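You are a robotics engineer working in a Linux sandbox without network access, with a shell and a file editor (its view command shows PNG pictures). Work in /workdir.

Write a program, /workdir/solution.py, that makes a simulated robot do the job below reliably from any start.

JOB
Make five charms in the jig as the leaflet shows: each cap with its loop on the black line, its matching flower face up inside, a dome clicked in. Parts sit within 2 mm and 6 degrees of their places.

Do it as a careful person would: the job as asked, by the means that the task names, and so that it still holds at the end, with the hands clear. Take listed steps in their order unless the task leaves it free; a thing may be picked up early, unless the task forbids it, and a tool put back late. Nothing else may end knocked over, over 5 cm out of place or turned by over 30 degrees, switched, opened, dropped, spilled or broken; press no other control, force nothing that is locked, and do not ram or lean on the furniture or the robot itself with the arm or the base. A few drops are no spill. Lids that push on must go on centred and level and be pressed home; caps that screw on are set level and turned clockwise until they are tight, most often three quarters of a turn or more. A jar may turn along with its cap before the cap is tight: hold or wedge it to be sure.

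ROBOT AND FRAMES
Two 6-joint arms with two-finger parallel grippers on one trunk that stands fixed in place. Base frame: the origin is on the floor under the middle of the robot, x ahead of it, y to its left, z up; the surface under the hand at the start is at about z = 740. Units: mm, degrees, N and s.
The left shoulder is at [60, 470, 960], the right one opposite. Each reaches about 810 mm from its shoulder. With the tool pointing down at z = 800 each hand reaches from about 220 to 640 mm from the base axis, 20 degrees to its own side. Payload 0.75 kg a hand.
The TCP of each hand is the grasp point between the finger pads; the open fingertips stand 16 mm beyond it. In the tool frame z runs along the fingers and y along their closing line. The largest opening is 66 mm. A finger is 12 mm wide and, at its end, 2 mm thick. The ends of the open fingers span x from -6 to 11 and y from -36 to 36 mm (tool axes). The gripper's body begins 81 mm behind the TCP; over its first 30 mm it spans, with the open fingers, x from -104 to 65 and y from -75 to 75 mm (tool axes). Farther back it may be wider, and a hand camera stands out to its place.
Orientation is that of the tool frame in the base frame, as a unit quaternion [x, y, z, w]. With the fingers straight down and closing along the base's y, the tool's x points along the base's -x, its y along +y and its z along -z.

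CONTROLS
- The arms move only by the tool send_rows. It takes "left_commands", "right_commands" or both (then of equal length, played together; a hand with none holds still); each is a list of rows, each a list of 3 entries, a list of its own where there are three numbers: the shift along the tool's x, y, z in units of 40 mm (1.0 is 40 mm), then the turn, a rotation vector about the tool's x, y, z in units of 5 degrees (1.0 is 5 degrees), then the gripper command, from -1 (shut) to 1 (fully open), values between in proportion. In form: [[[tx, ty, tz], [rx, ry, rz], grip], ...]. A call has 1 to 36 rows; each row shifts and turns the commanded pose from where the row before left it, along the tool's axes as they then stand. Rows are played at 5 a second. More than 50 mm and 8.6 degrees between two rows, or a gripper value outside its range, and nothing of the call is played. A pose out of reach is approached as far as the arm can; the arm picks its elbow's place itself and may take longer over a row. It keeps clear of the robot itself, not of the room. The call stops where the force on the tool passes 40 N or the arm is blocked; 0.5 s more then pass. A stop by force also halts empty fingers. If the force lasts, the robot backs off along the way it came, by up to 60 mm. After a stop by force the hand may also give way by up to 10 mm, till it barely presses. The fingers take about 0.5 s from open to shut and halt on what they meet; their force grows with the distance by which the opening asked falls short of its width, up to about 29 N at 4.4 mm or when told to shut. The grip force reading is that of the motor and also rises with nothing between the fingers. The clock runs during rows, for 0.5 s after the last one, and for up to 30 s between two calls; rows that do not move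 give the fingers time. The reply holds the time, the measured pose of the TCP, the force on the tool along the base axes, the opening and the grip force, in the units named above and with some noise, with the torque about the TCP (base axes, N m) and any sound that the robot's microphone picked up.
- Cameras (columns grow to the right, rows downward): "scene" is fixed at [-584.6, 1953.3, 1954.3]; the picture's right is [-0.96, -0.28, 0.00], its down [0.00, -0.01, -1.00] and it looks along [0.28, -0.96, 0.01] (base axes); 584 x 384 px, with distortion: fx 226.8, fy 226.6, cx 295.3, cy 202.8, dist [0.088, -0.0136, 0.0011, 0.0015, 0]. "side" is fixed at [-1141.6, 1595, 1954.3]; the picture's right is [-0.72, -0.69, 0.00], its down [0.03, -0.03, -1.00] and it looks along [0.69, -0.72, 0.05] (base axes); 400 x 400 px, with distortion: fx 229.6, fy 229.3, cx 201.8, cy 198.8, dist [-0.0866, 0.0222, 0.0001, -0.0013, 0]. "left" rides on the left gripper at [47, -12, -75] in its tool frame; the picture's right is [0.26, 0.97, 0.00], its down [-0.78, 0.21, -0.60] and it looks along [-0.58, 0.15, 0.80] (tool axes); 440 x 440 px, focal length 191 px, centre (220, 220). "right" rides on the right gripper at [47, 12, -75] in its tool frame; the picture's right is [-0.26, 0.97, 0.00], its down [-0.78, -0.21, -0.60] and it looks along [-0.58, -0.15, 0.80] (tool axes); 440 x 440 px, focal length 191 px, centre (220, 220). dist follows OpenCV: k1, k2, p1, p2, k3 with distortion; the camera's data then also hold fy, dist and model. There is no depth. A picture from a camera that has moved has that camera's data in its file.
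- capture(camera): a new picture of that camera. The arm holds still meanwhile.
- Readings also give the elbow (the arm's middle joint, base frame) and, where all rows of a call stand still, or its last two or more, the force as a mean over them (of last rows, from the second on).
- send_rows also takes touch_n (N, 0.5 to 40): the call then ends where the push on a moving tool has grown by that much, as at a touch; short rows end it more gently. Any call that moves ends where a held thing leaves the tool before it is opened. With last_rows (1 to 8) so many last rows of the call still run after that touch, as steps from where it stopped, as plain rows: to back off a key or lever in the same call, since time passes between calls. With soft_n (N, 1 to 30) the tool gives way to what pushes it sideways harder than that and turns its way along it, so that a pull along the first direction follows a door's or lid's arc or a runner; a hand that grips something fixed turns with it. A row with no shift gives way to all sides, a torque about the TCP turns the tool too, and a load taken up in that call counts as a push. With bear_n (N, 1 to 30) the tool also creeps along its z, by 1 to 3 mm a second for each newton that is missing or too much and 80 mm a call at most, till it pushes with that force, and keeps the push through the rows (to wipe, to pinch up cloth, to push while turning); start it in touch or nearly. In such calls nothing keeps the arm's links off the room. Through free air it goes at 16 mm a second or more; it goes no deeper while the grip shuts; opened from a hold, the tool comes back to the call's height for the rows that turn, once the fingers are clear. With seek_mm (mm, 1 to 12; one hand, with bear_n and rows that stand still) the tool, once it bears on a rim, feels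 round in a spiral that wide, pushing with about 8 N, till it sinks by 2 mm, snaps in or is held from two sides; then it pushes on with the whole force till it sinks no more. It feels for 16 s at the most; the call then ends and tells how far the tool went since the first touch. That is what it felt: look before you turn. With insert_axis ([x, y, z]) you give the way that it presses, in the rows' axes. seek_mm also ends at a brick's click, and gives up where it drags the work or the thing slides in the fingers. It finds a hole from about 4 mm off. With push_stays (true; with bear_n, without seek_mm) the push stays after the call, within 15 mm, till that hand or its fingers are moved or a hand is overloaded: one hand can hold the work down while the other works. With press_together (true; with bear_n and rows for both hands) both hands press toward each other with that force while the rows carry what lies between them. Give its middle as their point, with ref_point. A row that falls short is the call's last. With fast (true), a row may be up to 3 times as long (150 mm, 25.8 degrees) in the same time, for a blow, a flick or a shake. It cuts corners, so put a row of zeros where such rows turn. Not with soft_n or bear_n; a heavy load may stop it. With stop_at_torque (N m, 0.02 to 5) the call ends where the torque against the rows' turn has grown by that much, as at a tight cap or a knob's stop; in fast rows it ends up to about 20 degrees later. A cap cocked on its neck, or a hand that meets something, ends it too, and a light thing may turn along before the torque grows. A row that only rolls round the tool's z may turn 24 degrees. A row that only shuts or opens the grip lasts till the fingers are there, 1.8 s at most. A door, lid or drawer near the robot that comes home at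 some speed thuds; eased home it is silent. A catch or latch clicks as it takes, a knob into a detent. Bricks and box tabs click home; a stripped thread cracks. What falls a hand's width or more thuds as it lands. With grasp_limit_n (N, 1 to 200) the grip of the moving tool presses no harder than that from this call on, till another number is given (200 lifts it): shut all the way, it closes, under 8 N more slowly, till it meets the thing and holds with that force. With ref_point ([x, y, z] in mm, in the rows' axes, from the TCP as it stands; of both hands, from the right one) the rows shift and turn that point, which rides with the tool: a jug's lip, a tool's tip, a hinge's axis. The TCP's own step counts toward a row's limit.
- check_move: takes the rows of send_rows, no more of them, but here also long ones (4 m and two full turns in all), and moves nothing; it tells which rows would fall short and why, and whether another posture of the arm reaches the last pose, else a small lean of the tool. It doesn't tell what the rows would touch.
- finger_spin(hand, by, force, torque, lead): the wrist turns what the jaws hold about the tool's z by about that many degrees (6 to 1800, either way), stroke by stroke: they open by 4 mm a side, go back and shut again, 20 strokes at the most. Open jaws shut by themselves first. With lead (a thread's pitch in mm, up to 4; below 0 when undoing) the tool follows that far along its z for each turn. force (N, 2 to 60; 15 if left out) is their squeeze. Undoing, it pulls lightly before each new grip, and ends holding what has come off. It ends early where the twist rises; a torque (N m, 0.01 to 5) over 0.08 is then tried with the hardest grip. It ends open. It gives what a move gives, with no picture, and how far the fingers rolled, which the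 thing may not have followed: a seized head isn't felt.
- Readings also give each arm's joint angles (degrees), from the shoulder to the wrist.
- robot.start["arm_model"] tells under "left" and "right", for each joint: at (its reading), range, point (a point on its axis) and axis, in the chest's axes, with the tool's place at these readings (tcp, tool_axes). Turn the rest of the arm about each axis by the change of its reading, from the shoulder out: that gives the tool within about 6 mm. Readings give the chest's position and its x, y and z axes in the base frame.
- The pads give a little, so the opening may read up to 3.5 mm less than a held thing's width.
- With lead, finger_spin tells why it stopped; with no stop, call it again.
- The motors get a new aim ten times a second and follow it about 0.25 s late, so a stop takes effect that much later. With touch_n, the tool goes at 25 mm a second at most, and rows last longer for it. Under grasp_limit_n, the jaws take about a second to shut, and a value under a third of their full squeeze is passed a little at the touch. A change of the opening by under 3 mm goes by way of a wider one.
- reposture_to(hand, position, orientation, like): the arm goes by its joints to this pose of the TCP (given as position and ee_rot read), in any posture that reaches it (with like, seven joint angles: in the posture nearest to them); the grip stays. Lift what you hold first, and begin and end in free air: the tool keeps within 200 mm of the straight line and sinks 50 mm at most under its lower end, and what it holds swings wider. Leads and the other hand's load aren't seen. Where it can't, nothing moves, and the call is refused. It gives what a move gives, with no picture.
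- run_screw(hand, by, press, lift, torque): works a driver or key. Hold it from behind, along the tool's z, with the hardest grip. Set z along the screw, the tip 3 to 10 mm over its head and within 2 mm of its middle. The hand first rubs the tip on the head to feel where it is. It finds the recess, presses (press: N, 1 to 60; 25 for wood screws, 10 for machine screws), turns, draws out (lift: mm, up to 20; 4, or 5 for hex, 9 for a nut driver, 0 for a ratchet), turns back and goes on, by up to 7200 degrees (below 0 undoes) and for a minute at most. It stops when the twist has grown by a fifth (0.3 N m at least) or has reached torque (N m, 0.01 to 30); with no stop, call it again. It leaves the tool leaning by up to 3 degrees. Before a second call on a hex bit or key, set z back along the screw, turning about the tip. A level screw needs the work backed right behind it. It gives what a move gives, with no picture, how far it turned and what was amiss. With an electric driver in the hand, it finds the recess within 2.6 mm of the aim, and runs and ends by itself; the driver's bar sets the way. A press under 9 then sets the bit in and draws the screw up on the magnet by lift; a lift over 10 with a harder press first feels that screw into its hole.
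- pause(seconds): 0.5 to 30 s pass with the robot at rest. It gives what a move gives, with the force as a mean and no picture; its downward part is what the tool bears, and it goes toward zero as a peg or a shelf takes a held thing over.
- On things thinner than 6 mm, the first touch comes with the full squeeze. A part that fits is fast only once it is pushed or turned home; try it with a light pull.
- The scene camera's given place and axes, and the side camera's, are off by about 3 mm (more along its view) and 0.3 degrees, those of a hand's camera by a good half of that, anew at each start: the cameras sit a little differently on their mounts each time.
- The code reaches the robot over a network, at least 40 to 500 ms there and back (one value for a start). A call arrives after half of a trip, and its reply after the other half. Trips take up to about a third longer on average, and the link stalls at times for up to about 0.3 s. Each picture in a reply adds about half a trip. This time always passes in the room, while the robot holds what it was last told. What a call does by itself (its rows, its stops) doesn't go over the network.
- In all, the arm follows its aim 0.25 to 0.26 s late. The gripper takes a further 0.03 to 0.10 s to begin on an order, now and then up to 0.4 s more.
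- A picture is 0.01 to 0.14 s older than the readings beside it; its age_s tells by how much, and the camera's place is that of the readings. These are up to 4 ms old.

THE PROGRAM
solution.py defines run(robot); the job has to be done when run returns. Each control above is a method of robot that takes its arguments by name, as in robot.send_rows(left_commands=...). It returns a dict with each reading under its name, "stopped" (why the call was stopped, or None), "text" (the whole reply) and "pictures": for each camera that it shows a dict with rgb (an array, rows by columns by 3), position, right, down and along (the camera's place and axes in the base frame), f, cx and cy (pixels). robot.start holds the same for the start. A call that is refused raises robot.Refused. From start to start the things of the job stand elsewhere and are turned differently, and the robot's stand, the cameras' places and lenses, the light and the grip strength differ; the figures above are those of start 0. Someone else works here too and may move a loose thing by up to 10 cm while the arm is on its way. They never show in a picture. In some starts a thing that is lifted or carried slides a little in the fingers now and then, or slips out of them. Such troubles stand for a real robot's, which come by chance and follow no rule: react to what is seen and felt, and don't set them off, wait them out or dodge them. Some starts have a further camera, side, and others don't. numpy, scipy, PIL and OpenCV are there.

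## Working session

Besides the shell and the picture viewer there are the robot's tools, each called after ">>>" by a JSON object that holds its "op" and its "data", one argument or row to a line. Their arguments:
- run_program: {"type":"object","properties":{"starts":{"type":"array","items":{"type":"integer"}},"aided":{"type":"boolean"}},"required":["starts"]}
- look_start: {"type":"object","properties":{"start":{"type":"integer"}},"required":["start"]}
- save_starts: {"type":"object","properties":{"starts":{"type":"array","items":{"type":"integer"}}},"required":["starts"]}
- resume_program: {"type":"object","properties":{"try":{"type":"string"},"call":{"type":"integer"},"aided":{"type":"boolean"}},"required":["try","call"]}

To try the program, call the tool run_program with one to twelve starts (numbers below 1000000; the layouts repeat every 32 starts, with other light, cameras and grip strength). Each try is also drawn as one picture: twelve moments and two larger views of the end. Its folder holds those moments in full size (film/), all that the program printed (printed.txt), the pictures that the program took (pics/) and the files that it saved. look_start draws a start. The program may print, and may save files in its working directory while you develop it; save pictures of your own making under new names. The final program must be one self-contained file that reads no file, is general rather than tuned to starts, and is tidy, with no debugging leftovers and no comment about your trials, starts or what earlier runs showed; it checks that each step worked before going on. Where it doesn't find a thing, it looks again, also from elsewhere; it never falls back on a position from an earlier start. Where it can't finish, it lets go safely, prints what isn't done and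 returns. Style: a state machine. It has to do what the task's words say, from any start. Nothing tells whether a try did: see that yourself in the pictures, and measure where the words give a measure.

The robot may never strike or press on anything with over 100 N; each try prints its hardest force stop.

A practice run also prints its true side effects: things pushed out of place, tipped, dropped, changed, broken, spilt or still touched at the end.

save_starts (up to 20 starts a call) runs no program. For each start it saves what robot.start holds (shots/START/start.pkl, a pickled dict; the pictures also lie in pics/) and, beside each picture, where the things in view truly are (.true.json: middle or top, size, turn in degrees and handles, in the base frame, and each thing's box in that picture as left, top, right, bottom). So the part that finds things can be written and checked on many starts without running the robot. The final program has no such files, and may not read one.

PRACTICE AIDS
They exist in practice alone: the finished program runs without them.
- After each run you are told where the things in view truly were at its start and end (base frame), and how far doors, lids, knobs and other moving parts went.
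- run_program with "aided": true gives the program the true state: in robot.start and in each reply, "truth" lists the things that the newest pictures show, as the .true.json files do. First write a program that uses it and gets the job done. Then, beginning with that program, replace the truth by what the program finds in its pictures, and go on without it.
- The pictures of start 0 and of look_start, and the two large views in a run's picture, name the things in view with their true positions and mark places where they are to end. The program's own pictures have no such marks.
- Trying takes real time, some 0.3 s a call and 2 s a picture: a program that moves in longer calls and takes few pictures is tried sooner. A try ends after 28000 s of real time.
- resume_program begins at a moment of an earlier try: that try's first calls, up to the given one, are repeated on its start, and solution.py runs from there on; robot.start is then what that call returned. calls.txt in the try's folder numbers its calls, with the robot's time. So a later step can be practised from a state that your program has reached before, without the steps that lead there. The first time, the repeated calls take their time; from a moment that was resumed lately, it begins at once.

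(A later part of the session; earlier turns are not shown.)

```bash
cd /workdir && cat src/d_arm.py src/d_plan.py
```

```text
# ---------------------------------------------------------------------------- the arms

class Setback(Exception):
    """A step didn't work; the job can go on by looking again."""


def tip_of(tool):
    return carry(tool, TIP)


def tool_with_tip(axes, tip):
    return pose(axes, np.asarray(tip, float) - axes @ TIP)


class Arm:
    """One arm with its gripper and camera. All poses are true ones, by way of the calibration.

    Friction makes each joint stop short of its aim. That lag is learnt for both directions and added to
    the aim on the way; at the end the aim is put in the middle between them, so that the joint doesn't creep on.
    """
    SCATTER = np.array([0.06, 0.13, 0.18, 0.13, 0.22])  # of a joint's small step, degrees
    STIFFNESS = np.array([80.0, 230.0, 150.0, 30.0, 70.0, 12.0])  # N m per radian

    def __init__(self, robot, side, calibration, sounds):
        self.robot, self.side, self.calibration, self.sounds = robot, side, calibration, sounds
        self.mount, self.gains = None, np.ones(3)
        self.grip = FULL_OPENING
        self.lag = {1: np.array([0.3, 0.2, 0.55, 0.15, 0.1, 0.25]), -1: np.array([-0.3, -1.1, -0.15, -0.15, -0.3, -0.25])}
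        self.lessons = {1: np.zeros(6), -1: np.zeros(6)}
        self._read(robot.start)
        self.aim = self.q.copy()

    def _read(self, reply):
        read = pose(from_quaternion(reply[self.side + "_ee_rot"]), reply[self.side + "_position"])
        self.q = blend_readings(self.side, read, np.delete(reply[self.side + "_joint angles"], 2))
        self.opening = float(reply[self.side + "_width"])
        self.sounds.extend(line for line in reply["text"].splitlines() if line.startswith("heard"))

    @property
    def tool(self):
        return self.calibration.tool(self.side, self.q)

    @property
    def tip(self):
        return tip_of(self.tool)

    def joints(self, tool):
        return self.calibration.joints(self.side, tool)

    def look(self):
        picture = self.robot.capture(camera=self.side)["pictures"][self.side]
        u, _, v = np.linalg.svd(np.array([picture["right"], picture["down"], picture["along"]]).T)
        self.q = joints_at(self.side, pose(u @ v, picture["position"]) @ inverse(CAMERA_MOUNT[self.side]))
        view = View(picture, self.tool, CAMERA_MOUNT[self.side], self.opening, self.gains)
        if self.mount is None:
            self.mount = fit_mount(view, self.opening)
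        return view if self.mount is None else View(picture, self.tool, self.mount, self.opening, self.gains)

    def reposture(self, tool):
        """Goes to a pose in free air by the joints. Unlike rows, this also fixes what the commanded pose is."""
        aim = self.joints(tool) + self._lags()
        asked = tool_at(self.side, aim)
        self._read(self.robot.reposture_to(hand=self.side, position=asked[:3, 3].tolist(),
                                           orientation=to_quaternion(asked).tolist(), like=np.insert(aim, 2, 0).tolist()))
        self.aim = aim

    def play(self, aims, **options):
        """Sends these joint aims as rows."""
        rows = []
        for aim in aims:
            aim = np.r_[aim[:2], max(aim[2], 22.0), aim[3:]]
            step = difference(tool_at(self.side, self.aim), tool_at(self.side, aim))
            for parts in range(int(max(norm(step[:3]) / 42, norm(step[3:]) / 7.5)) + 1, 0, -1):
                following = self.aim + (aim - self.aim) / parts
                step = difference(tool_at(self.side, self.aim), tool_at(self.side, following))
                rows.append([(step[:3] / 40).tolist(), (step[3:] / 5).tolist(), 2 * self.grip / FULL_OPENING - 1])
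                self.aim = following
        for first in range(0, len(rows), 36):
            reply = self.robot.send_rows(**{self.side + "_commands": rows[first:first + 36]}, **options)
            self._read(reply)
            if reply["stopped"]:
                self.aim = self.q + (0 if "now the measured" in reply["text"] + reply["stopped"] else self._lags())
                raise Setback(f"the {self.side} arm was {reply['stopped']}")

    def set_grip(self, opening, **options):
        self.grip = float(np.clip(opening, 0.0, FULL_OPENING))
        self.play([self.aim], **options)

    def _lags(self, way=0):
        """The lags of joints that turn that way (1 or -1) or rest (0)."""
        return (self.lag[1] + self.lag[-1] + way * (self.lag[1] - self.lag[-1])) / 2

    def _arrive(self, aims, target, way, rate):
        """Plays aims that lead to the joint angles target, and learns from how far the joints miss them."""
        self.play(aims + [aims[-1], target + self._lags()])
        for w in (1, -1):
            share, fresh = np.abs(way) * np.where(way == w, 1.0, 0.4), 1 / (1 + self.lessons[w])
            self.lag[w] = self.lag[w] + share * np.maximum(rate, fresh) * np.clip(target - self.q, -0.45 - fresh, 0.45 + fresh)
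            self.lessons[w] += way == w

    def _line(self, start, goal, step, swing):
        """Poses from start to goal: the tip goes straight, and the hand turns the way its wrist allows."""
        ends = []
        for tool in (start, goal):
            ahead = bearing(wrist_of(self.side, tool))
            heading = ahead + wrap(heading_of(tool) - ahead)
            ends.append((tip_of(tool), heading, about_z(-heading) @ tool[:3, :3]))
        (p0, h0, r0), (p1, h1, r1) = ends
        tipping = turn_vector(r0.T @ r1)
        count = int(np.ceil(max(norm(p1 - p0) / step, np.hypot(h1 - h0, norm(tipping)) / swing))) + 1
        for s in np.arange(1, count + 1) / count:
            s = 0.5 * s + 0.5 * s * s * (3 - 2 * s)
            tool = tool_with_tip(about_z(h0 + s * (h1 - h0)) @ r0 @ turn(s * tipping), p0 + s * (p1 - p0))
            yield within_reach(self.side, tool, WRIST_REACH + 3)

    def move(self, *goals, step=30.0, swing=6.0):
        """Goes through the goals on straight lines, by at most about step mm and swing degrees a row."""
        aims, start, anchor, way = [], self.tool, self.q.copy(), np.zeros(6)
        for goal in goals:
            for tool in self._line(start, goal, step, swing):
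                q = self.joints(tool)
                going = np.abs(q - anchor) > 0.08
                way, anchor = np.where(going, np.sign(q - anchor), way), np.where(going, q, anchor)
                aims.append(q + self._lags(way))
            start = goal
        self._arrive(aims, q, way, 0.3)

    def travel(self, goal, level):
        """Goes to the goal with the tip no lower than level on the way, unless the goal is right beside it."""
        if flat_distance(self.tip, tip_of(goal)) < 15 and norm(difference(self.tool, goal)[3:]) < 15:
            self.move(goal, step=15.0)
        else:
            self.move(*(above(t, level - tip_of(t)[2]) for t in (self.tool, goal) if tip_of(t)[2] < level - 1), goal)

    def _slopes(self, point):
        """How a point that rides with the tool moves with each joint, in mm per degree."""
        return np.array([carry(self.calibration.tool(self.side, self.q + 0.01 * e), point) - carry(self.tool, point)
                         for e in np.eye(6)]).T / 0.01

    def pushes(self, point, direction, forces):
        """Presses ever harder, yielding after each force. The aims are those that load the soft joints
        as such a force at point does, so that the point doesn't wander sideways."""
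        slopes, start = self._slopes(point), carry(self.tool, point)
        per_newton = direction @ slopes * np.degrees(1) ** 2 / 1000 / self.STIFFNESS
        aim = self.q + self._lags(np.clip(per_newton / 0.05, -1, 1))
        for force in forces:
            moved = carry(self.tool, point) - start
            aside = moved - (moved @ direction) * direction
            aim[:3] -= 0.7 * np.linalg.solve(slopes[:, :3], aside)
            self.play([aim + force * per_newton] * 2)
            yield (carry(self.tool, point) - start) @ direction

    def _nudge(self, goal, point, tolerance):
        """The joint steps that best take out a small error. Each joint that moves adds scatter, so few do."""
        def error(q):
            tool = self.calibration.tool(self.side, q)
            return np.r_[(carry(goal, point) - carry(tool, point)) / tolerance, turn_vector(goal @ inverse(tool))[:2] / 1.3]
        now = error(self.q)
        slope = np.array([(now - error(self.q + 0.05 * e)) / 0.05 for e in np.eye(6)[:5]]).T
        options = []
        for joints in (list(c) for n in (1, 2, 3, 4, 5) for c in itertools.combinations(range(5), n)):
            steps = np.zeros(6)
            steps[joints] = np.linalg.solve(slope[:, joints].T @ slope[:, joints] + 0.3 * np.eye(len(joints)), slope[:, joints].T @ now)
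            cost = norm(now - slope @ steps[:5]) ** 2 + 0.5 * norm(slope[:, joints] * self.SCATTER[joints]) ** 2
            options.append((cost, steps))
        return min(options, key=lambda option: option[0])[1]

    def settle(self, goal, tolerance, point=TIP, spin=1.5, tries=8):
        """Corrects till point, which rides with the tool, is within tolerance (flat, upright) of its goal.

        A correction can make things worse, so the tolerance widens with each.
        """
        for attempt in range(tries + 1):
            error, twist = carry(goal, point) - carry(self.tool, point), difference(self.tool, goal)[3:]
            flat, upright = np.array(tolerance) * (1 + 0.6 * attempt / tries)
            placed = np.hypot(*error[:2]) < flat and abs(error[2]) < upright and norm(twist[:2]) < 2.5
            if placed and abs(twist[2]) < spin or attempt == tries:
                return placed and abs(twist[2]) < spin
            steps = np.zeros(6) if placed else self._nudge(goal, point, np.array(tolerance)[[0, 0, 1]])
            left = difference(self.calibration.tool(self.side, self.q + steps), goal)[5]
            steps[5] = MIRROR[self.side] * left * (abs(left) > 0.6 * spin)
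            self._arrive([self.q + steps + self._lags(np.sign(steps))], self.q + steps, np.sign(steps), 0.4)


# ---------------------------------------------------------------------------- choosing grips

FINGER_FACE = np.array([(-6.4, 0, 0.6), (-1.3, 0, 15.6), (9.0, 0, 15.6), (11.4, 0, 0.6)])
FINGER_CORNERS = np.array([(9, 0, 15.6), (-1.3, 0, 15.6), (9, 2, 15.6), (-1.3, 2, 15.6), (10.5, 6, 7), (-4, 5, 7),
                           (12, 10, -2), (-7, 8, -2), (16.5, 26, -28), (-16, 20, -28), (25, 30, -48)])
BODY_CORNERS = np.array([(x, y, -81.0) for x in (-104, -20, 65) for y in (-75, -38, 0, 38, 75)]
                        + [(60, y, -66.0) for y in (-30, 0, 30)])  # the last are the camera's
LEANS = np.array([-18, -12, -6, 0, 6, 12, 18, 24, 29, 34, 38, 42, 46])
HEADINGS = np.arange(0, 360, 15)
TURNS = np.array([pose(about_z(heading)) for heading in HEADINGS])
CAP_HEADINGS = (45, 75, 105, 135, 225, 255, 285, 315)  # there a cap sits firmly between the pads, with its loop free
SPARE = 12.0  # how much wider than a part the fingers open beside it
TABLE, POST_LEVEL = 740.0, 17.0  # about the table's height, and that of the posts' tops over it


def grip_on(waist, toe, lean):
    """The tool's pose in a part's frame: the fingers' faces cross the waist right beside the part's middle."""
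    axes = leaning(0, lean)
    heights = FINGER_FACE @ axes[2]
    heights += toe - waist - heights.min()
    crossings = [a + (b - a) * ha / (ha - hb) for a, b, ha, hb in zip(FINGER_FACE, FINGER_FACE[1:], heights, heights[1:])
                 if ha * hb < 0]
    return pose(axes, (0, 0, waist) - axes @ np.mean(crossings, 0))


def hand_points(opening):
    fingers = FINGER_CORNERS + (0, opening / 2, 0)
    return np.vstack([fingers, fingers * (1, -1, 1), BODY_CORNERS])


def beyond(value, limit):
    return np.maximum(value - limit, 0.0)


def strain(arm, tools):
    """How awkward these poses are for the arm; infinite where they should not be asked for."""
    swing, shoulder, _, roll, pitch, spin = np.moveaxis(arm.joints(tools), -1, 0)
    reach = np.linalg.norm(wrist_of(arm.side, tools), axis=-1)
    possible = ((reach < WRIST_REACH) & (swing < MOST_SWING) & (shoulder < 73) & (pitch > 16) & (pitch < 118)
                & (np.abs(spin) < 162) & (tools[..., 2, 2] < -0.64) & (tools[..., 2, 0] < 0.42))
    cost = (beyond(reach, 540) / 5 + beyond(reach, 574) / 2 + beyond(swing, 58) + beyond(shoulder, 66)
            + beyond(30, pitch) / 2 + beyond(np.abs(spin), 145) / 2 + (spin / 110) ** 2 + (roll / 25) ** 2)
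    return np.where(possible, cost, np.inf)


def jig_distance(jig, points):
    local = carry(inverse(jig), points)
    return np.hypot(np.linalg.norm(beyond(np.abs(local[..., :2]), JIG_HALF), axis=-1), beyond(local[..., 2], 0))


def crowding(tools, opening, jig, others):
    """The cost of having the open hand near the jig, if one is given, or near the parts at these places."""
    points = hand_points(opening) @ np.swapaxes(tools[..., :3, :3], -1, -2) + tools[..., None, :3, 3]
    gap = np.full(points.shape[:-1], np.inf) if jig is None else jig_distance(jig, points)
    for other in others:
        beside = np.linalg.norm(points[..., :2] - other[:2], axis=-1)
        gap = np.minimum(gap, np.hypot(beyond(beside, 16), beyond(points[..., 2], other[2] + 7)))
    return beyond(7, gap.min(-1)) ** 2


def hidden_share(eyes, jig, place):
    """How much of a part that lies lower than the jig's top the jig hides from these camera places."""
    eyes, rim = carry(inverse(jig), eyes)[..., None, :], carry(inverse(jig), place + ring(14, 0, 8))
    crossings = rim + (eyes - rim) * rim[:, 2:] / (rim[:, 2:] - eyes[..., 2:])
    return (np.abs(crossings[..., :2]) < JIG_HALF).all(-1).mean(-1)


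def grips_on(waist, toe):
    """A table of grips over lean and heading."""
    return TURNS @ np.array([grip_on(waist, toe, lean) for lean in LEANS])[:, None]


def cheapest(costs):
    return np.unravel_index(np.argmin(costs), np.shape(costs))


def viewpoint(side, point, distance, swing=0.0, lean=None):
    """A pose from which the hand's camera sees point, with the tip about that distance from it."""
    if lean is None:
        lean = np.clip((flat_distance(point, SHOULDER[side]) - 520) / 4.5, 0, 32)
    axes = leaning(bearing(point - SHOULDER[side]) + swing, lean)
    return within_reach(side, tool_with_tip(axes, point - distance * axes[:, 2]), 565.0)


class Routes:
    """The costs of all ways of bringing a part to its seat: at once, or by way of a spot on the table,
    where it is put down and taken anew. Tables run over arm, lean and heading."""

    def __init__(self, arms, part, seat, spots):
        self.arms, self.part, kind = arms, part, part.kind
        self.grips = grips_on(max(kind.waist, part.footing + 0.4), max(kind.toe, part.footing))
        self.handling = np.abs(LEANS)[:, None] / 3 + (LEANS[:, None] < 0) + 0.0 * HEADINGS
        self.seating = self._strains(seat)
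        if kind is CAP:
            self.handling[:, ~np.isin(HEADINGS, CAP_HEADINGS)] = np.inf
        else:
            self.seating[:] = self.seating.min(2, keepdims=True)
        self.relaying = np.full_like(self.seating, np.inf)
        self.relays = np.array([pose(None, spot) @ TURNS for spot in spots]).reshape(-1, len(HEADINGS), 4, 4)
        self.onward = np.zeros(self.relays.shape[:2])
        for n, spot in enumerate(spots):
            table = self._strains(pose(None, spot))
            for k in range(len(HEADINGS)):
                there = np.roll(table, -k, 2)
                self.onward[n, k] = (there + self.handling + self.seating).min() + (40 if kind is FLOWER else 10)
                self.relaying = np.minimum(self.relaying, there + self.onward[n, k])

    def _strains(self, t):
        return np.array([strain(self.arms[side], t @ self.grips) for side in SIDES])

    def best_grip(self, further_costs):
        """The arm and the tool's pose in the part's frame."""
        costs = self._strains(self.part.pose) + self.handling + np.minimum(self.seating, self.relaying) + further_costs
        side, lean, heading = cheapest(costs)
        if not np.isfinite(costs.min()):
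            raise Setback("it lies out of reach")
        return SIDES[side], self.grips[lean, heading]

    def best_relay(self, arm, held):
        """The cost and the pose of putting the held part down on the table."""
        costs = np.minimum(self.onward, 999) + strain(arm, self.relays @ inverse(held))
        return (costs.min(), self.relays[cheapest(costs)]) if costs.size else (np.inf, None)
```

```bash
cd /workdir && sed -n 1,380p src/e_task.py
```

```text
# ---------------------------------------------------------------------------- the job

class State(Enum):
    """Each state has a method of Job by the same name, which returns the next state."""
    WAKE = auto()
    CALIBRATE = auto()
    CHOOSE = auto()
    SEARCH = auto()
    EXAMINE = auto()
    APPROACH = auto()
    GRASP = auto()
    CARRY = auto()
    PLACE = auto()
    SET_DOWN = auto()
    CHECK_CAP = auto()
    CHECK_FLOWER = auto()
    CENTRE = auto()
    PRESS = auto()
    RECOVER = auto()
    FINISH = auto()
    DONE = auto()


@dataclass
class Charm:
    """What is known to be in one pocket."""
    cap: np.ndarray = None  # its pose in the jig's frame, once it sits there
    skew: float = 0.0  # how far its loop is off the line
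    flower: bool = False
    dome: bool = False  # laid in
    clicked: bool = False
    reviewed: bool = False
    abandoned: bool = False

    def lacks(self, kind):
        return self.cap is None if kind is CAP else not self.flower if kind is FLOWER else not self.clicked


LEAFLET = [(0, CAP), (0, FLOWER), (0, DOME)] + [(pocket, kind) for kind in (CAP, FLOWER, DOME) for pocket in (1, 2, 3, 4)]
# Views of the jig that bring every joint into play: mm along it, distance, swing and lean.
CALIBRATION_VIEWS = ((0, 130, 0, 20), (-50, 90, 55, 12), (0, 120, 105, 0), (40, 130, 25, 28), (-40, 70, 0, 35),
                     (-30, 100, 0, -8), (30, 60, -25, 20), (50, 90, -55, 12), (0, 120, -105, 0))
SEARCH_POINTS = [np.array([x, y, TABLE + POST_LEVEL]) for x in (630, 480, 330) for y in range(-330, 331, 110)]
RELAY_SPOTS = list(itertools.product((270, 300, 335, 370), range(-240, 241, 40)))
MOST_SETBACKS, MOST_STATES = 8, 900
MOST_SKEW = 3.8


def pocket_pose(pocket):
    return pose(None, (pocket_x(pocket), POCKET_Y, -POCKET_DEPTH))


class Job:
    def __init__(self, robot):
        self.robot, self.calibration = robot, Calibration()
        self.sounds = []  # heard since the last part was taken
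        self.arms = {side: Arm(robot, side, self.calibration, self.sounds) for side in SIDES}
        self.arm = None  # the one in use; the other is parked
        self.calibrated = set()
        self.charms = [Charm() for _ in COLOURS]
        self.pocket, self.kind = LEAFLET[0]  # the step at hand
        self.setbacks = Counter()
        self.sightings, self.posts = [], []  # loose parts, and the places of emptied posts
        self.misses = []  # where the fingers have tried in vain since they last held a part
        self.lost_at = None  # where the part of this step was last had
        self.lost_domes = []  # where domes were last had that weren't found again at once
        self.part, self.grip = None, None  # the part at hand, and the tool's pose in its frame
        self.held = None  # its pose in the tool frame
        self.turn = TURNS[0]  # how a round part is to be turned in its seat
        self.failed_grips = []
        self.jig = None  # as last seen by the arm in use

    def run(self):
        state, count = State.WAKE, 0
        while state is not State.DONE:
            count += 1
            try:
                state = getattr(self, state.name.lower())()
            except (Setback, self.robot.Refused, np.linalg.LinAlgError) as setback:
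                self.complain(setback)
                state = State.DONE if state is State.FINISH else State.RECOVER
            if count > MOST_STATES and state is not State.DONE:
                state = State.FINISH
        self.report()

    def complain(self, trouble):
        print(f"{COLOURS[self.pocket].capitalize()} {self.kind.name}: {trouble}.")
        self.setbacks[self.pocket, self.kind] += 1

    def report(self):
        faults = [f"the {kind.name} of the {COLOURS[pocket]} charm" for pocket, kind in LEAFLET if self.charms[pocket].lacks(kind)]
        faults += [f"the {colour} cap's loop is off its line" for colour, charm in zip(COLOURS, self.charms) if abs(charm.skew) > 6]
        print("Not done: " + "; ".join(faults) + "." if faults else "All five charms are made.")

    # ------------------------------------------------------------------ moving and looking

    @property
    def charm(self):
        return self.charms[self.pocket]

    @property
    def tries(self):
        """How often the step at hand has gone wrong."""
        return self.setbacks[self.pocket, self.kind]

    @property
    def filled(self):
        return [pocket for pocket, charm in enumerate(self.charms) if charm.cap is not None]

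    @property
    def safe_level(self):
        """A height at which the fingertips and what they hold pass over everything."""
        if self.jig is None:
            return JIG_TOP + 50
        return max(carry(self.jig, (x, y, 0))[2] for x in (-140, 140) for y in (-36, 36)) + (24 if self.held is not None else 32)

    @staticmethod
    def parking(side):
        return tool_with_tip(leaning(30 * MIRROR[side], 0), (300, -330 * MIRROR[side], 900))

    def use(self, side):
        if self.arm is not None and self.arm.side != side:
            self.arm.travel(self.parking(self.arm.side), self.safe_level)
            self.jig = self.calibration.jig
        self.arm = self.arms[side]

    def go(self, goal):
        self.arm.travel(goal, self.safe_level)

    def look_at(self, point, distance, swing=0.0):
        """A view of point from the nearer arm, or from the one that holds a part."""
        if self.held is None:
            self.use(min(SIDES, key=lambda side: flat_distance(point, SHOULDER[side]) - 40 * (self.arms[side] is self.arm)))
            self.arm.grip = FULL_OPENING
        goal = viewpoint(self.arm.side, point, distance, swing)
        self.go(goal if self.jig is None else above(goal, beyond(self.safe_level - 10, tip_of(goal)[2])))
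        return self.arm.look()

    def look_round(self, point):
        """Views of point from four sides."""
        views = []
        for ahead, swing in ((0, 0), (0, 75), (45, 0), (0, -75)):
            forward = unit((point - SHOULDER[self.arm.side]) * (1, 1, 0))
            views.append(self.look_at(point + ahead * forward, 55, swing + 15 * (self.tries % 3 - 1)))
            self.see_jig(views[-1])
        return views

    def see_jig(self, view):
        """Takes the jig's pose from this view if it shows there."""
        if self.held is not None:
            view.hide(carry(view.tool @ self.held, np.vstack([ring(17, 0, 12), ring(17, DOME_TOP, 12)])))
        fit = fit_jig(view, self.calibration.jig, self.filled)
        if fit is None or tilt_of(fit.pose) > 20 or abs(fit.pose[2, 3] - JIG_TOP) > 40:
            return False
        if self.calibration.jig is None:
            self.calibration.forget_jig(fit.pose)
        seen = inverse(view.tool) @ fit.pose
        self.calibration.learn(self.arm.side, self.arm.q, seen, fit.covariance)
        view.tool = self.arm.tool
        self.jig = view.tool @ seen
        return True

    def find_jig(self):
        last = np.array([420.0, 0.0, JIG_TOP]) if self.jig is None else self.jig[:3, 3]
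        for point in [last] + sorted(SEARCH_POINTS, key=lambda point: flat_distance(point, last)):
            if self.see_jig(self.look_at(point, 150)):
                return
        raise Setback("the jig isn't to be seen")

    def look_into_pocket(self, swing=0.0):
        """A close view of this step's pocket; with no swing, from where the hand is if that will do."""
        for _ in range(3):
            place = self.seat()[:3, 3]
            there = not swing and norm(self.arm.tip - place) < 45 and self.arm.opening > FULL_OPENING - 3
            view = self.arm.look() if there and flat_distance(self.arm.tip, place) < 12 else self.look_at(place, 35, swing)
            if not self.see_jig(view):
                self.find_jig()
            elif norm(self.seat()[:3, 3] - place) < 20:
                return view
        raise Setback("its pocket isn't to be seen")

    def pocket_at(self, place, within=7.0):
        """The pocket in or over which this place lies, if any."""
        return next((k for k in range(5) if flat_distance(place, (self.jig @ pocket_pose(k))[:3, 3]) < within), None)

    def on_jig(self, place):
        local = carry(inverse(self.jig), place)
        return bool((np.abs(local[:2]) < JIG_HALF + 3).all() and local[2] > -7)

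    def footing_of(self, part):
        """The height of the surface round a part: it sits in a pocket or on a post, leans on something or lies flat."""
        if self.on_jig(part.place):
            return POCKET_DEPTH if part.kind is CAP and self.pocket_at(part.place) is not None else 0.0
        if tilt_of(part.pose) > 8:
            return -tilt_of(part.pose) / 12
        return 0.0 if part.place[2] < self.post_level(part.place) - 5.5 else -POST_HEIGHT

    def post_level(self, near):
        """The height of the posts' tops, on which all parts begin."""
        places = sorted(self.posts + [part.place for part in self.sightings], key=lambda place: flat_distance(place, near))
        return np.median([place[2] for place in places[:9]]) if places else TABLE + POST_LEVEL

    def surfaces_at(self, point):
        """The planes on which a part may have fallen near point: the table, the board, and the jig if that is near."""
        planes = [pose(None, (*point[:2], self.post_level(point) - depth)) for depth in (POST_LEVEL, POST_HEIGHT)]
        on_jig = self.jig @ pose(None, carry(inverse(self.jig), point) * (1, 1, 0))
        return planes, [on_jig] if jig_distance(self.jig, point) < 100 else []

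    def is_loose(self, part):
        pocket = self.pocket_at(part.place)
        if pocket is not None and (pocket in self.filled or part.merit < 0.22):
            return False
        return -15 < part.place[2] - TABLE < 60

    def note_parts(self, view, level=None, on_jig=False):
        """Remembers the loose parts that this view shows, and returns them: those on posts, or fallen ones at a level."""
        parts = spot_parts(view if on_jig else past_jig(view, self.jig), level or TABLE + POST_LEVEL, level is not None)
        parts = [part for part in parts if self.is_loose(part) and self.on_jig(part.place) == on_jig]
        for part in parts:
            part.rays = next((other.rays for other in self.sightings if flat_distance(other.place, part.place) < 22), [])
            self.triangulate(part, view)
            part.rays.append((self.arm, self.arm.q, carry(inverse(view.tool), [view.camera[:3, 3], part.place])))
            self.forget(part.place)
            self.sightings.append(part)
        for part in parts:
            part.footing = -POST_HEIGHT if part.kind is DOME else self.footing_of(part)
        return parts

    def triangulate(self, part, view):
        """One view tells a part's distance only by its size; this corrects it by the same arm's earlier views."""
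        ray, total, weight = unit(part.place - view.camera[:3, 3]), 0.0, 1.0
        for q, ends in (sighting[1:] for sighting in part.rays if sighting[0] is self.arm):
            eye, point = carry(self.calibration.tool(self.arm.side, q), ends)
            slope, miss = np.cross(unit(point - eye), [ray, part.place - eye]) / (0.2 + 0.003 * norm(point - eye))
            farther = np.clip(-(slope @ miss) / (slope @ slope + 1e-9), -7, 7)
            if norm(miss + farther * slope) < 3:
                total, weight = total + farther * (slope @ slope), weight + slope @ slope
        part.pose = shifted(part.pose, ray * total / weight)

    def forget(self, place):
        self.sightings = [other for other in self.sightings if flat_distance(other.place, place) > 22]

    def wanted(self, part):
        """Whether this is a part for the step at hand. A cap that holds its flower is spotted as a flower."""
        kind = FLOWER if self.kind is CAP and self.charm.flower else self.kind
        return part.kind is kind and (kind is DOME or part.colour == self.pocket)

    def stray(self, view, point):
        """The cap or flower for this step, if the view shows it near point, at whatever height it lies."""
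        low, high = self.surfaces_at(point)
        for level, on_jig in [(plane[2, 3] + 3, False) for plane in low] + [(plane[2, 3], True) for plane in high]:
            for part in filter(self.wanted, self.note_parts(view, level, on_jig)):
                return part
        return None

    def stray_dome(self, point):
        """A dome that lies near point, back on its post or on any surface; None if there seems to be none."""
        view = self.look_at(point, 55)
        for dome in filter(self.wanted, self.note_parts(view)):
            if flat_distance(dome.place, point) < 25:
                return dome
        views, (low, high) = self.look_round(point), self.surfaces_at(point)
        domes = [dome for plane in low for dome in spot_loose_domes([past_jig(view, self.jig) for view in views], plane)]
        for plane, depth in itertools.product(high, (0.0, POCKET_DEPTH)):
            domes += [replace(dome, footing=depth) for dome in spot_loose_domes(views, above(plane, -depth))
                      if self.on_jig(dome.place) and (depth > 0) == (self.pocket_at(dome.place, 5.0) is not None)]
        for dome in domes:
            dome.merit -= 0.12 * sum(norm(dome.place - place) < 5 for place in self.misses)
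        taken = [(part.place, 20) for part in self.sightings]
        taken += [((self.jig @ pocket_pose(k))[:3, 3], 20 if self.charms[k].dome else 7) for k in self.filled]
        domes = [dome for dome in domes if dome.merit > 0.48 and all(norm(dome.place - place) > radius for place, radius in taken)]
        dome = max(domes, key=lambda dome: dome.merit + (dome.place[2] - flat_distance(dome.place, point) / 2) / 400, default=None)
        if dome and self.on_jig(dome.place) and self.pocket_at(dome.place, 26.0) in self.filled:
            dome.footing = RIM - POCKET_DEPTH + 1
        return dome

    def take_up(self, part, fallen=False):
        """Makes a sighting the part at hand."""
        if part.kind is not self.kind:
            part = Part(CAP, part.colour, above(part.pose, -FLOOR), part.merit, part.footing, FLOOR + FLOWER_TOP)
            part.footing = self.footing_of(part)
        self.part = part
        return State.EXAMINE if fallen and part.kind is not DOME else State.APPROACH

    def see_seated(self, view, cap):
        """The cap as this view shows it, if it sits in the pocket that it was thought to be in."""
        pocket = self.pocket_at(cap.place, 20.0)
        if pocket is None:
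            return None
        place = self.jig @ pocket_pose(pocket)
        seen = seated_cap(view, replace(cap, pose=place @ pose(about_z(difference(place, cap.pose)[5]))))
        if seen is None or norm(difference(place, seen)[:2]) > 2.2:
            return None
        return replace(cap, pose=seen, footing=POCKET_DEPTH, turn_known=True, tilt_known=True)

    def see_part(self, view):
        """Takes the pose of the part at hand from this view; the part or the jig may have been moved meanwhile."""
        part, on_jig, in_jig = self.part, self.on_jig(self.part.place), inverse(self.jig) @ self.part.pose
        self.see_jig(view)
        others = list(filter(self.wanted, self.note_parts(view)))
        if on_jig:
            part.pose = self.jig @ in_jig
            if part.kind is CAP and part.footing > 0 and (seated := self.see_seated(view, part)) is not None:
                self.part = seated
                return
        else:
            view = past_jig(view, self.jig)
        if part.kind is DOME and not part.on_post:  # too faint for one view to say that it is gone; the fingers will tell
            part.pose = fit_dome(view, part.pose, SEATED).pose
            return
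        seen = refit(view, part, LEVEL, 10)
        if seen is not None and looks_right(view, replace(part, pose=seen)):
            part.pose = seen
            self.triangulate(part, view)
        elif others:
            self.take_up(min(others, key=lambda other: flat_distance(other.place, part.place)))
            part = self.part
        else:
            self.forget(part.place)
            self.lost_at = part.place
            raise Setback("it isn't where it was seen")
        if part.kind is not DOME and part.footing <= 0:
            part.footing = self.footing_of(part)
        if part.on_post:
            part.pose = pose(about_z(bearing(part.pose[:3, 0])), part.place)
        if part.kind is CAP and (turned := find_loop(view, part.pose)) is not None:
            part.pose, part.turn_known = turned, True

    def may_lean(self, view):
        """Whether the part at hand needs a closer look, as it doesn't plainly sit level on a post."""
        part = self.part
        if part.kind is DOME or part.tilt_known:
            return False
        tipped = refit(past_jig(view, self.jig), part, TIPPED, 0)
        return tipped is None or tilt_of(tipped) > 7 or abs(part.place[2] - self.post_level(part.place)) > 3.5

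    def heard_click(self):
        return any("snap" in sound for sound in self.sounds)

    def holding(self):
        return self.held is not None and self.arm.opening > self.kind.width - 5

    def see_held(self, view):
        """Takes the part's pose in the fingers from this view, as it may have slid there."""
        if not self.holding():
            raise Setback("it has slipped from the fingers")
        seen = refit(view, replace(self.part, pose=view.tool @ self.held, footing=0.0), HELD, 4)
        if seen is not None:
            self.held = inverse(view.tool) @ seen

    # ------------------------------------------------------------------ planning

    def seat(self):
        """Where the part of this step belongs, as the pose of the cap's underside."""
        cap = self.charm.cap
        return self.jig @ (pocket_pose(self.pocket) if cap is None else cap)

    def routes(self):
        spots = [np.r_[spot, self.post_level(spot) - POST_LEVEL] for spot in RELAY_SPOTS]
        spots = [spot for spot in spots if jig_distance(self.jig, spot) > 65
                 and all(flat_distance(spot, other.place) > 60 for other in self.sightings if other is not self.part)]
        return Routes(self.arms, self.part, self.seat(), spots)

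    def plan_grip(self):
        part, routes = self.part, self.routes()
        others = [other.place for other in self.sightings if flat_distance(other.place, part.place) > 22]
        others += [post - (0, 0, 7) for post in self.posts if flat_distance(post, part.place) > 12]
        others = [place for place in others if flat_distance(place, part.place) < 70]
        tools, low = part.pose @ routes.grips, not self.on_jig(part.place)
        costs = crowding(tools, part.kind.width + SPARE, self.jig if low else None, others) + low * np.degrees(np.abs(tools[..., 2, 1]))
        costs = np.array([costs + 15 * low * hidden_share((tools @ CAMERA_MOUNT[side])[..., :3, 3] + (0, 0, 18), self.jig, part.place)
                          + 1.5 * (side != self.arm.side) for side in SIDES])
        for side, failed in self.failed_grips:
            costs[SIDES.index(side)] += 4 * (np.linalg.norm(tools[..., :3, :3] - failed[:3, :3], axis=(-1, -2)) < 0.4)
        side, self.grip = routes.best_grip(costs)
        self.use(side)

    def release_pose(self, turn):
```

```bash
cd /workdir && sed -n 380,760p src/e_task.py
```

```text
    def release_pose(self, turn):
        """The tool's pose that holds the part over its seat, with the fingers just clear of the jig or the cap's rim."""
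        tool = inverse(self.held)
        lift = self.kind.clearance - carry(tool, hand_points(self.kind.width + 4))[:, 2].min()
        return self.seat() @ turn @ above(tool, max(lift, 1.0))

    def reach_seat(self, grips, further_costs=0.0):
        """Hovers over the seat by the easiest of these grips and returns it, once a picture shows the seat there."""
        for _ in range(3):
            seat = self.seat()
            costs = [strain(arm, seat @ grips) + np.abs(LEANS)[:, None] / 2 + 4 * (arm is not self.arm) + further_costs
                     + np.linalg.norm((seat @ grips - self.arm.tool)[..., :3, :3], axis=(-1, -2)) for arm in self.arms.values()]
            if not np.isfinite(np.min(costs)):
                break
            side, lean, heading = cheapest(costs)
            self.use(SIDES[side])
            self.arm.grip = FULL_OPENING
            self.go(above(seat @ grips[lean, heading], 18))
            if not self.see_jig(self.arm.look()):
                self.find_jig()
            elif norm(self.seat()[:3, 3] - seat[:3, 3]) < 10:
                return grips[lean, heading]
        raise Setback("the hand doesn't get to its pocket")

    # ------------------------------------------------------------------ states

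    def wake(self):
        for side, arm in self.arms.items():
            arm.reposture(self.parking(side))
            arm.set_grip(FULL_OPENING)
            arm.look()
        return State.CALIBRATE

    def calibrate(self):
        """Each arm looks at the jig from many poses, which shows how it differs from its readings."""
        if self.jig is None:
            self.find_jig()
        side = self.arm.side if self.arm.side not in self.calibrated else next(s for s in SIDES if s not in self.calibrated)
        self.use(side)
        gains, misses = [], 0
        for along, distance, swing, lean in CALIBRATION_VIEWS:
            goal = viewpoint(side, carry(self.jig, (along, 0, 0)), distance, swing, lean)
            if not np.isfinite(strain(self.arm, goal)):
                continue
            self.go(goal)
            view = self.arm.look()
            if self.see_jig(view):
                gains.append(colour_gains(view, self.jig))
                if len(gains) > 3:
                    self.note_parts(view)
            elif (misses := misses + 1) == 2:
                self.find_jig()
                self.use(side)
        if len(gains) < 4 or self.arm.mount is None:
            raise Setback(f"the {side} camera shows too little of the jig or of its own fingers")
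        gains = [gain for gain in gains if gain is not None]
        self.arm.gains = self.arm.gains * (np.median(gains, 0) if gains else 1)
        self.calibrated.add(side)
        return State.CHOOSE if len(self.calibrated) == 2 else State.CALIBRATE

    def choose(self):
        """Goes on with the leaflet's first open step; when none is left, each charm gets a last look."""
        self.part, self.lost_at, self.failed_grips = None, None, []
        for self.pocket, self.kind in LEAFLET:
            if self.charm.lacks(self.kind) and not self.charm.abandoned:
                return State.PRESS if self.kind is DOME and self.charm.dome else State.SEARCH
        for self.pocket, charm in enumerate(self.charms):
            if not charm.reviewed and not charm.abandoned:
                charm.reviewed = True
                return State.CHECK_CAP
        return State.FINISH

    def search(self):
        """Finds the part for this step: where it was lost, if it was; else among those seen so far; else anywhere."""
        lost_at, self.lost_at = self.lost_at, None
        if lost_at is not None and (part := self.search_round(lost_at, 0 if self.kind is DOME else 65)):
            return self.take_up(part, fallen=True)
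        if lost_at is not None and self.kind is DOME:
            pocket, anew = self.pocket_at(lost_at, 26.0), all(flat_distance(lost_at, place) > 30 for place in self.lost_domes)
            self.lost_domes.append(lost_at)
            if anew and pocket is not None and self.charms[pocket].flower:
                self.charms[pocket].dome = True  # it may have fallen in there; pressing will tell
                return State.CHOOSE
        for point in [None] + sorted(SEARCH_POINTS, key=lambda point: (-point[0], MIRROR[self.arm.side] * point[1])):
            if point is not None:
                point = point + about_z(100 * self.tries) @ (45 * (self.tries > 1), 0, 0)
                view = self.look_at(point, (130, 110, 80)[self.tries % 3], (0, 0, 35, -35)[self.tries % 4])
                self.see_jig(view)
                self.note_parts(view)
                if self.tries and self.kind is not DOME:
                    self.stray(view, point)
            known = sorted(filter(self.wanted, self.sightings),
                           key=lambda part: flat_distance(part.place, self.seat()[:3, 3]) if part.kind is DOME else -part.merit)
            if known:
                return self.take_up(known[0], fallen=not known[0].on_post)
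        for place in reversed(self.lost_domes[-3:]):
            if self.kind is DOME and (part := self.search_round(place, 110)):
                return self.take_up(part)
        raise Setback("it isn't to be seen")

    def search_round(self, place, radius):
        """Looks for a fallen part at this place and on a circle round it."""
        centre = np.r_[place[:2], self.post_level(place)]
        for point in centre + np.vstack([np.zeros(3), ring(radius, 0, int(radius / 18) + bool(radius))]):
            if self.kind is DOME:
                part = self.stray_dome(point)
            else:
                view = self.look_at(point, 70)
                self.see_jig(view)
                part = self.stray(view, point)
            if part:
                return part
        return None

    def examine(self):
        """A cap or a flower that has fallen may lean on something: views from several sides tell how it lies."""
        part, on_jig = self.part, self.on_jig(self.part.place)
        t = fit_leaning([view if on_jig else past_jig(view, self.jig) for view in self.look_round(part.place)], part)
        if t is not None:
            ground = self.jig if self.on_jig(t[:3, 3]) else np.eye(4)
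            if angle_between(t[:3, 2], ground[:3, 2]) < 6:
                t = pose(ground[:3, :3] @ about_z(bearing((inverse(ground) @ t)[:3, 0])), t[:3, 3])
            part.pose = t
            part.footing = self.footing_of(part)
        part.tilt_known = True
        return State.APPROACH

    def approach(self):
        """Hovers over the part, looking and planning anew till the picture agrees with the plan."""
        planned, height = None, 40.0
        for _ in range(7):
            before = self.part.pose
            if planned is None:
                self.plan_grip()
                planned = before
            self.arm.grip = FULL_OPENING
            self.go(above(before @ self.grip, height))
            view = self.arm.look()
            self.see_part(view)
            if self.may_lean(view):
                return State.EXAMINE
            change = difference(planned, self.part.pose)
            if self.kind is CAP and not self.part.turn_known:
                self.failed_grips.append((self.arm.side, before @ self.grip))
                planned = None
            elif norm(change[:3]) > 12 or norm(change[3:]) > 8:
                planned = None
            elif height < 25 and norm(difference(before, self.part.pose)[:3]) < 4:
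                return State.GRASP
            height = 18.0 if norm(self.part.place - before[:3, 3]) < 30 else 40.0
        raise Setback("the pictures of it don't agree")

    def grasp(self):
        arm, part = self.arm, self.part
        goal, grounded = part.pose @ self.grip, part.footing > part.kind.toe - 2.5
        self.failed_grips.append((arm.side, goal))
        self.misses.append(part.place)
        arm.grip, self.lost_at = part.kind.width + SPARE, part.place
        if grounded:  # the fingertips come to rest on the surface, where friction keeps them from shifting
            arm.move(above(goal, 4), step=8.0)
            arm.settle(above(goal, 4), (1.0, 2.0), tries=4)
            arm.move(above(goal, -1.5), step=3.0)
        else:
            arm.move(above(goal, 6), goal, step=8.0)
            arm.settle(goal, (1.0, 0.8))
        if flat_distance(arm.tip, tip_of(goal)) > 4.0 or arm.tip[2] - tip_of(goal)[2] > (6.0 if grounded else 2.0):
            raise Setback("the fingers don't get round it")
        if grounded:  # beside a part that leans they can go deeper when they are nearly shut
            arm.set_grip(part.kind.width + 4)
            arm.move(above(goal, -2.5), step=3.0)
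        arm.set_grip(0, grasp_limit_n=part.kind.squeeze)
        self.forget(part.place)
        if part.on_post:
            self.posts.append(part.place)
        if not -1.3 < arm.opening - part.kind.gauge < 2:
            arm.set_grip(part.kind.width + SPARE)
            raise Setback("the fingers missed it")
        self.held = inverse(arm.tool) @ part.pose
        self.held[1, 3] = 0.0
        self.failed_grips, self.misses = [], []
        self.sounds.clear()
        arm.move(above(arm.tool, 25), step=10.0)
        view = arm.look()
        self.see_held(view)
        if part.kind is CAP and (turned := find_loop(view, view.tool @ self.held, 2)) is not None:
            self.held = inverse(view.tool) @ turned
        return State.CARRY

    def carry(self):
        """Brings the part over its seat, till the picture shows both where they are expected."""
        for _ in range(4):
            turns = TURNS[:1] if self.kind is CAP else TURNS
            tools = self.release_pose(turns)
            costs = strain(self.arm, tools) + np.linalg.norm((tools - self.arm.tool)[:, :3, :3], axis=(1, 2))
            if costs.min() > 14 and self.routes().best_relay(self.arm, self.held)[0] + 8 < costs.min():
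                return State.SET_DOWN
            if not np.isfinite(costs.min()):
                raise Setback("there is no way to its place")
            self.turn, goal = turns[np.argmin(costs)], tools[np.argmin(costs)]
            self.go(above(goal, 16))
            view = self.arm.look()
            self.see_held(view)
            if not self.see_jig(view):
                self.find_jig()
                continue
            change = difference(goal, self.release_pose(self.turn))
            if norm(change[:3]) < 7 and norm(change[3:]) < 6:
                return State.PLACE
        raise Setback("the pictures of its place don't agree")

    def place(self):
        arm, goal, middle = self.arm, self.release_pose(self.turn), self.held[:3, 3]
        arm.move(above(goal, 4), step=8.0)
        arm.settle(above(goal, 4), (1.5, 1.8), middle, tries=3)
        arm.move(goal, step=3.0)
        arm.settle(goal, (0.8 if self.kind is CAP else 0.6, 1.2), middle, 1.5 if self.kind is CAP else 5.0, tries=12)
        if not self.holding():
            raise Setback("it has slipped from the fingers")
        if flat_distance(carry(arm.tool, middle), carry(goal, middle)) > 1.3:
            raise Setback("the hand doesn't come to rest over its place")
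        self.let_go()
        if self.kind is not DOME:
            return State.CHECK_CAP if self.kind is CAP else State.CHECK_FLOWER
        self.charm.dome, self.charm.clicked = True, self.heard_click()
        return State.CHECK_CAP if self.charm.clicked else State.PRESS

    def let_go(self):
        arm = self.arm
        self.lost_at, self.held = arm.tip, None
        arm.set_grip(self.kind.width + 8)
        arm.move(above(arm.tool, 22), step=10.0)
        arm.set_grip(FULL_OPENING)

    def set_down(self):
        """Puts the part on the table, turned so that a new grip can bring it to its seat."""
        arm, (cost, spot) = self.arm, self.routes().best_relay(self.arm, self.held)
        if not np.isfinite(cost):
            raise Setback("there is no free spot to put it down")
        goal = spot @ inverse(self.held)
        self.go(above(goal, 12))
        arm.settle(above(goal, 12), (3.0, 2.0), tries=2)
        for height in np.arange(8.0, -18.0, -3.0):
            arm.move(above(goal, height), step=3.0)
            if arm.tip[2] - tip_of(goal)[2] > height + 3.0:
                break
        if not self.holding():
            raise Setback("it has slipped from the fingers")
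        self.part = replace(self.part, pose=arm.tool @ self.held, footing=0.0, tilt_known=True, rays=[])
        self.let_go()
        return State.CHOOSE if self.charm.abandoned else State.APPROACH

    def check_cap(self):
        """Looks whether the cap sits in its pocket with its loop on the line; in doubt, from more than one side."""
        charm, caps, skews = self.charm, [], []
        for swing in (0.0, 40.0, -40.0):
            view = self.look_into_pocket(swing)
            place = self.jig @ pocket_pose(self.pocket)
            cap = self.see_seated(view, Part(CAP, self.pocket, place, 1.0, lining=FLOOR + FLOWER_TOP * charm.flower))
            if cap is not None:
                caps.append(cap)
                skews.append(difference(place, cap.pose)[5])
                if abs(np.median(skews)) < MOST_SKEW - 0.8 or len(skews) > 1 and np.abs(skews).min() > MOST_SKEW:
                    break
        self.kind, self.lost_at, charm.cap = CAP, place[:3, 3], None
        if not caps:
            self.complain("it isn't in its pocket")
            return State.SEARCH if self.tries <= MOST_SETBACKS else State.RECOVER
        charm.skew = float(np.median(skews))
        if abs(charm.skew) > MOST_SKEW and self.tries < (MOST_SETBACKS - 2 if abs(charm.skew) > 5 else 3):
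            self.complain(f"its loop is {abs(charm.skew):.0f} degrees off the line")
            return self.take_up(caps[-1])
        charm.cap = pose(None, np.r_[carry(inverse(self.jig), caps[-1].place)[:2], -POCKET_DEPTH])
        return State.CHOOSE

    def check_flower(self):
        """Looks whether the flower lies face up in its cap. One edge may still be up: the dome will flatten it."""
        view = self.look_into_pocket()
        seat = self.seat() @ pose(None, (0, 0, FLOOR + 1))
        flower = refit(view, Part(FLOWER, self.pocket, seat), ASKEW, 14)
        if flower is not None and shows_flower(view, flower, self.pocket) and flat_distance(flower[:3, 3], seat[:3, 3]) > 3.5:
            self.complain("it lies on the cap's rim")
            return State.CENTRE if self.tries <= MOST_SETBACKS else State.RECOVER
        self.charm.flower = bool(shows_flower(view, seat, self.pocket))
        self.lost_at = seat[:3, 3]
        return State.CHOOSE if self.charm.flower else State.SEARCH

    def centre(self):
        """Shifts a flower or a dome off the cap's rim by closing the fingers round it, each time from other sides."""
        across = 20 * np.abs(np.sin(np.radians(HEADINGS - 90 * self.tries)))
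        grip = self.reach_seat(grips_on(RIM + 1.0, RIM + 0.3), across)
        arm, goal = self.arm, self.seat() @ grip
        arm.grip = 52.0
        arm.move(above(goal, 8), goal, step=8.0)
        arm.settle(goal, (0.8, 0.6), spin=5.0)
        arm.set_grip(self.kind.width + 0.5, grasp_limit_n=5)
        arm.play([arm.aim] * 5)
        self.let_go()
        return State.CHECK_FLOWER if self.kind is FLOWER else State.PRESS

    def press(self):
        """Presses the dome's top with the shut fingertips till it clicks."""
        top = DOME.seat + DOME_TOP
        grip = self.reach_seat(grips_on(top + 0.3, top))
        arm, seat = self.arm, self.seat()
        goal, point = seat @ grip, carry(inverse(grip), (0, 0, top))
        arm.set_grip(7.0, grasp_limit_n=200)
        arm.move(above(goal, 8), above(goal, 3.5), step=8.0)
        arm.settle(above(goal, 3.5), (1.0, 1.0), point, 5.0)
        for sunk in arm.pushes(point, -seat[:3, 2], (2, 4, 6, 8, 10, 12, 15, 18, 22)):
            self.charm.clicked = self.heard_click()
            if self.charm.clicked or sunk > 7.5:
                break
        arm.move(above(arm.tool, 22), step=10.0)
        arm.set_grip(FULL_OPENING)
        if self.charm.clicked:
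            return State.CHECK_CAP
        if sunk > 7.5:
            self.charm.dome, self.lost_at = False, seat[:3, 3]
            raise Setback("there is none in the cap")
        self.complain("it hasn't clicked")
        return State.CENTRE if self.tries <= MOST_SETBACKS else State.RECOVER

    def recover(self):
        """Gets the hand into free air after a setback, and decides how to go on."""
        given_up = self.tries > MOST_SETBACKS
        if self.tries > MOST_SETBACKS + 3 or given_up and len(self.calibrated) < 2:
            return State.FINISH
        self.charm.abandoned |= given_up
        if self.arm is None:
            return State.WAKE
        arm = self.arm
        if self.held is not None and not self.holding():
            self.lost_at, self.held = arm.tip, None
            if self.kind is DOME and flat_distance(self.lost_at, self.seat()[:3, 3]) < 8:
                self.charm.dome = True
        elif self.held is None and arm.opening > 10:
            arm.grip = min(arm.opening + 6, FULL_OPENING)
        arm.move(above(arm.tool, max(10.0, self.safe_level + 15 - arm.tip[2])), step=12.0)
        arm.reposture(within_reach(arm.side, above(arm.tool, 15), 570.0))
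        if len(self.calibrated) < 2:
            return State.CALIBRATE
        if self.held is not None:
            return State.SET_DOWN if given_up else State.CARRY
        if given_up or not self.charm.lacks(self.kind) or self.kind is DOME and self.charm.dome:
            return State.CHOOSE
        if self.kind is not DOME and self.lost_at is not None and flat_distance(self.lost_at, self.seat()[:3, 3]) < 30:
            return State.CHECK_CAP if self.kind is CAP else State.CHECK_FLOWER
        return State.SEARCH

    def finish(self):
        if self.arm is not None:
            if self.holding():
                self.arm.move(above(self.arm.tool, TABLE + 35 - self.arm.tip[2]), step=8.0)
                self.let_go()
            self.go(self.parking(self.arm.side))
        return State.DONE


def run(robot):
    Job(robot).run()
```

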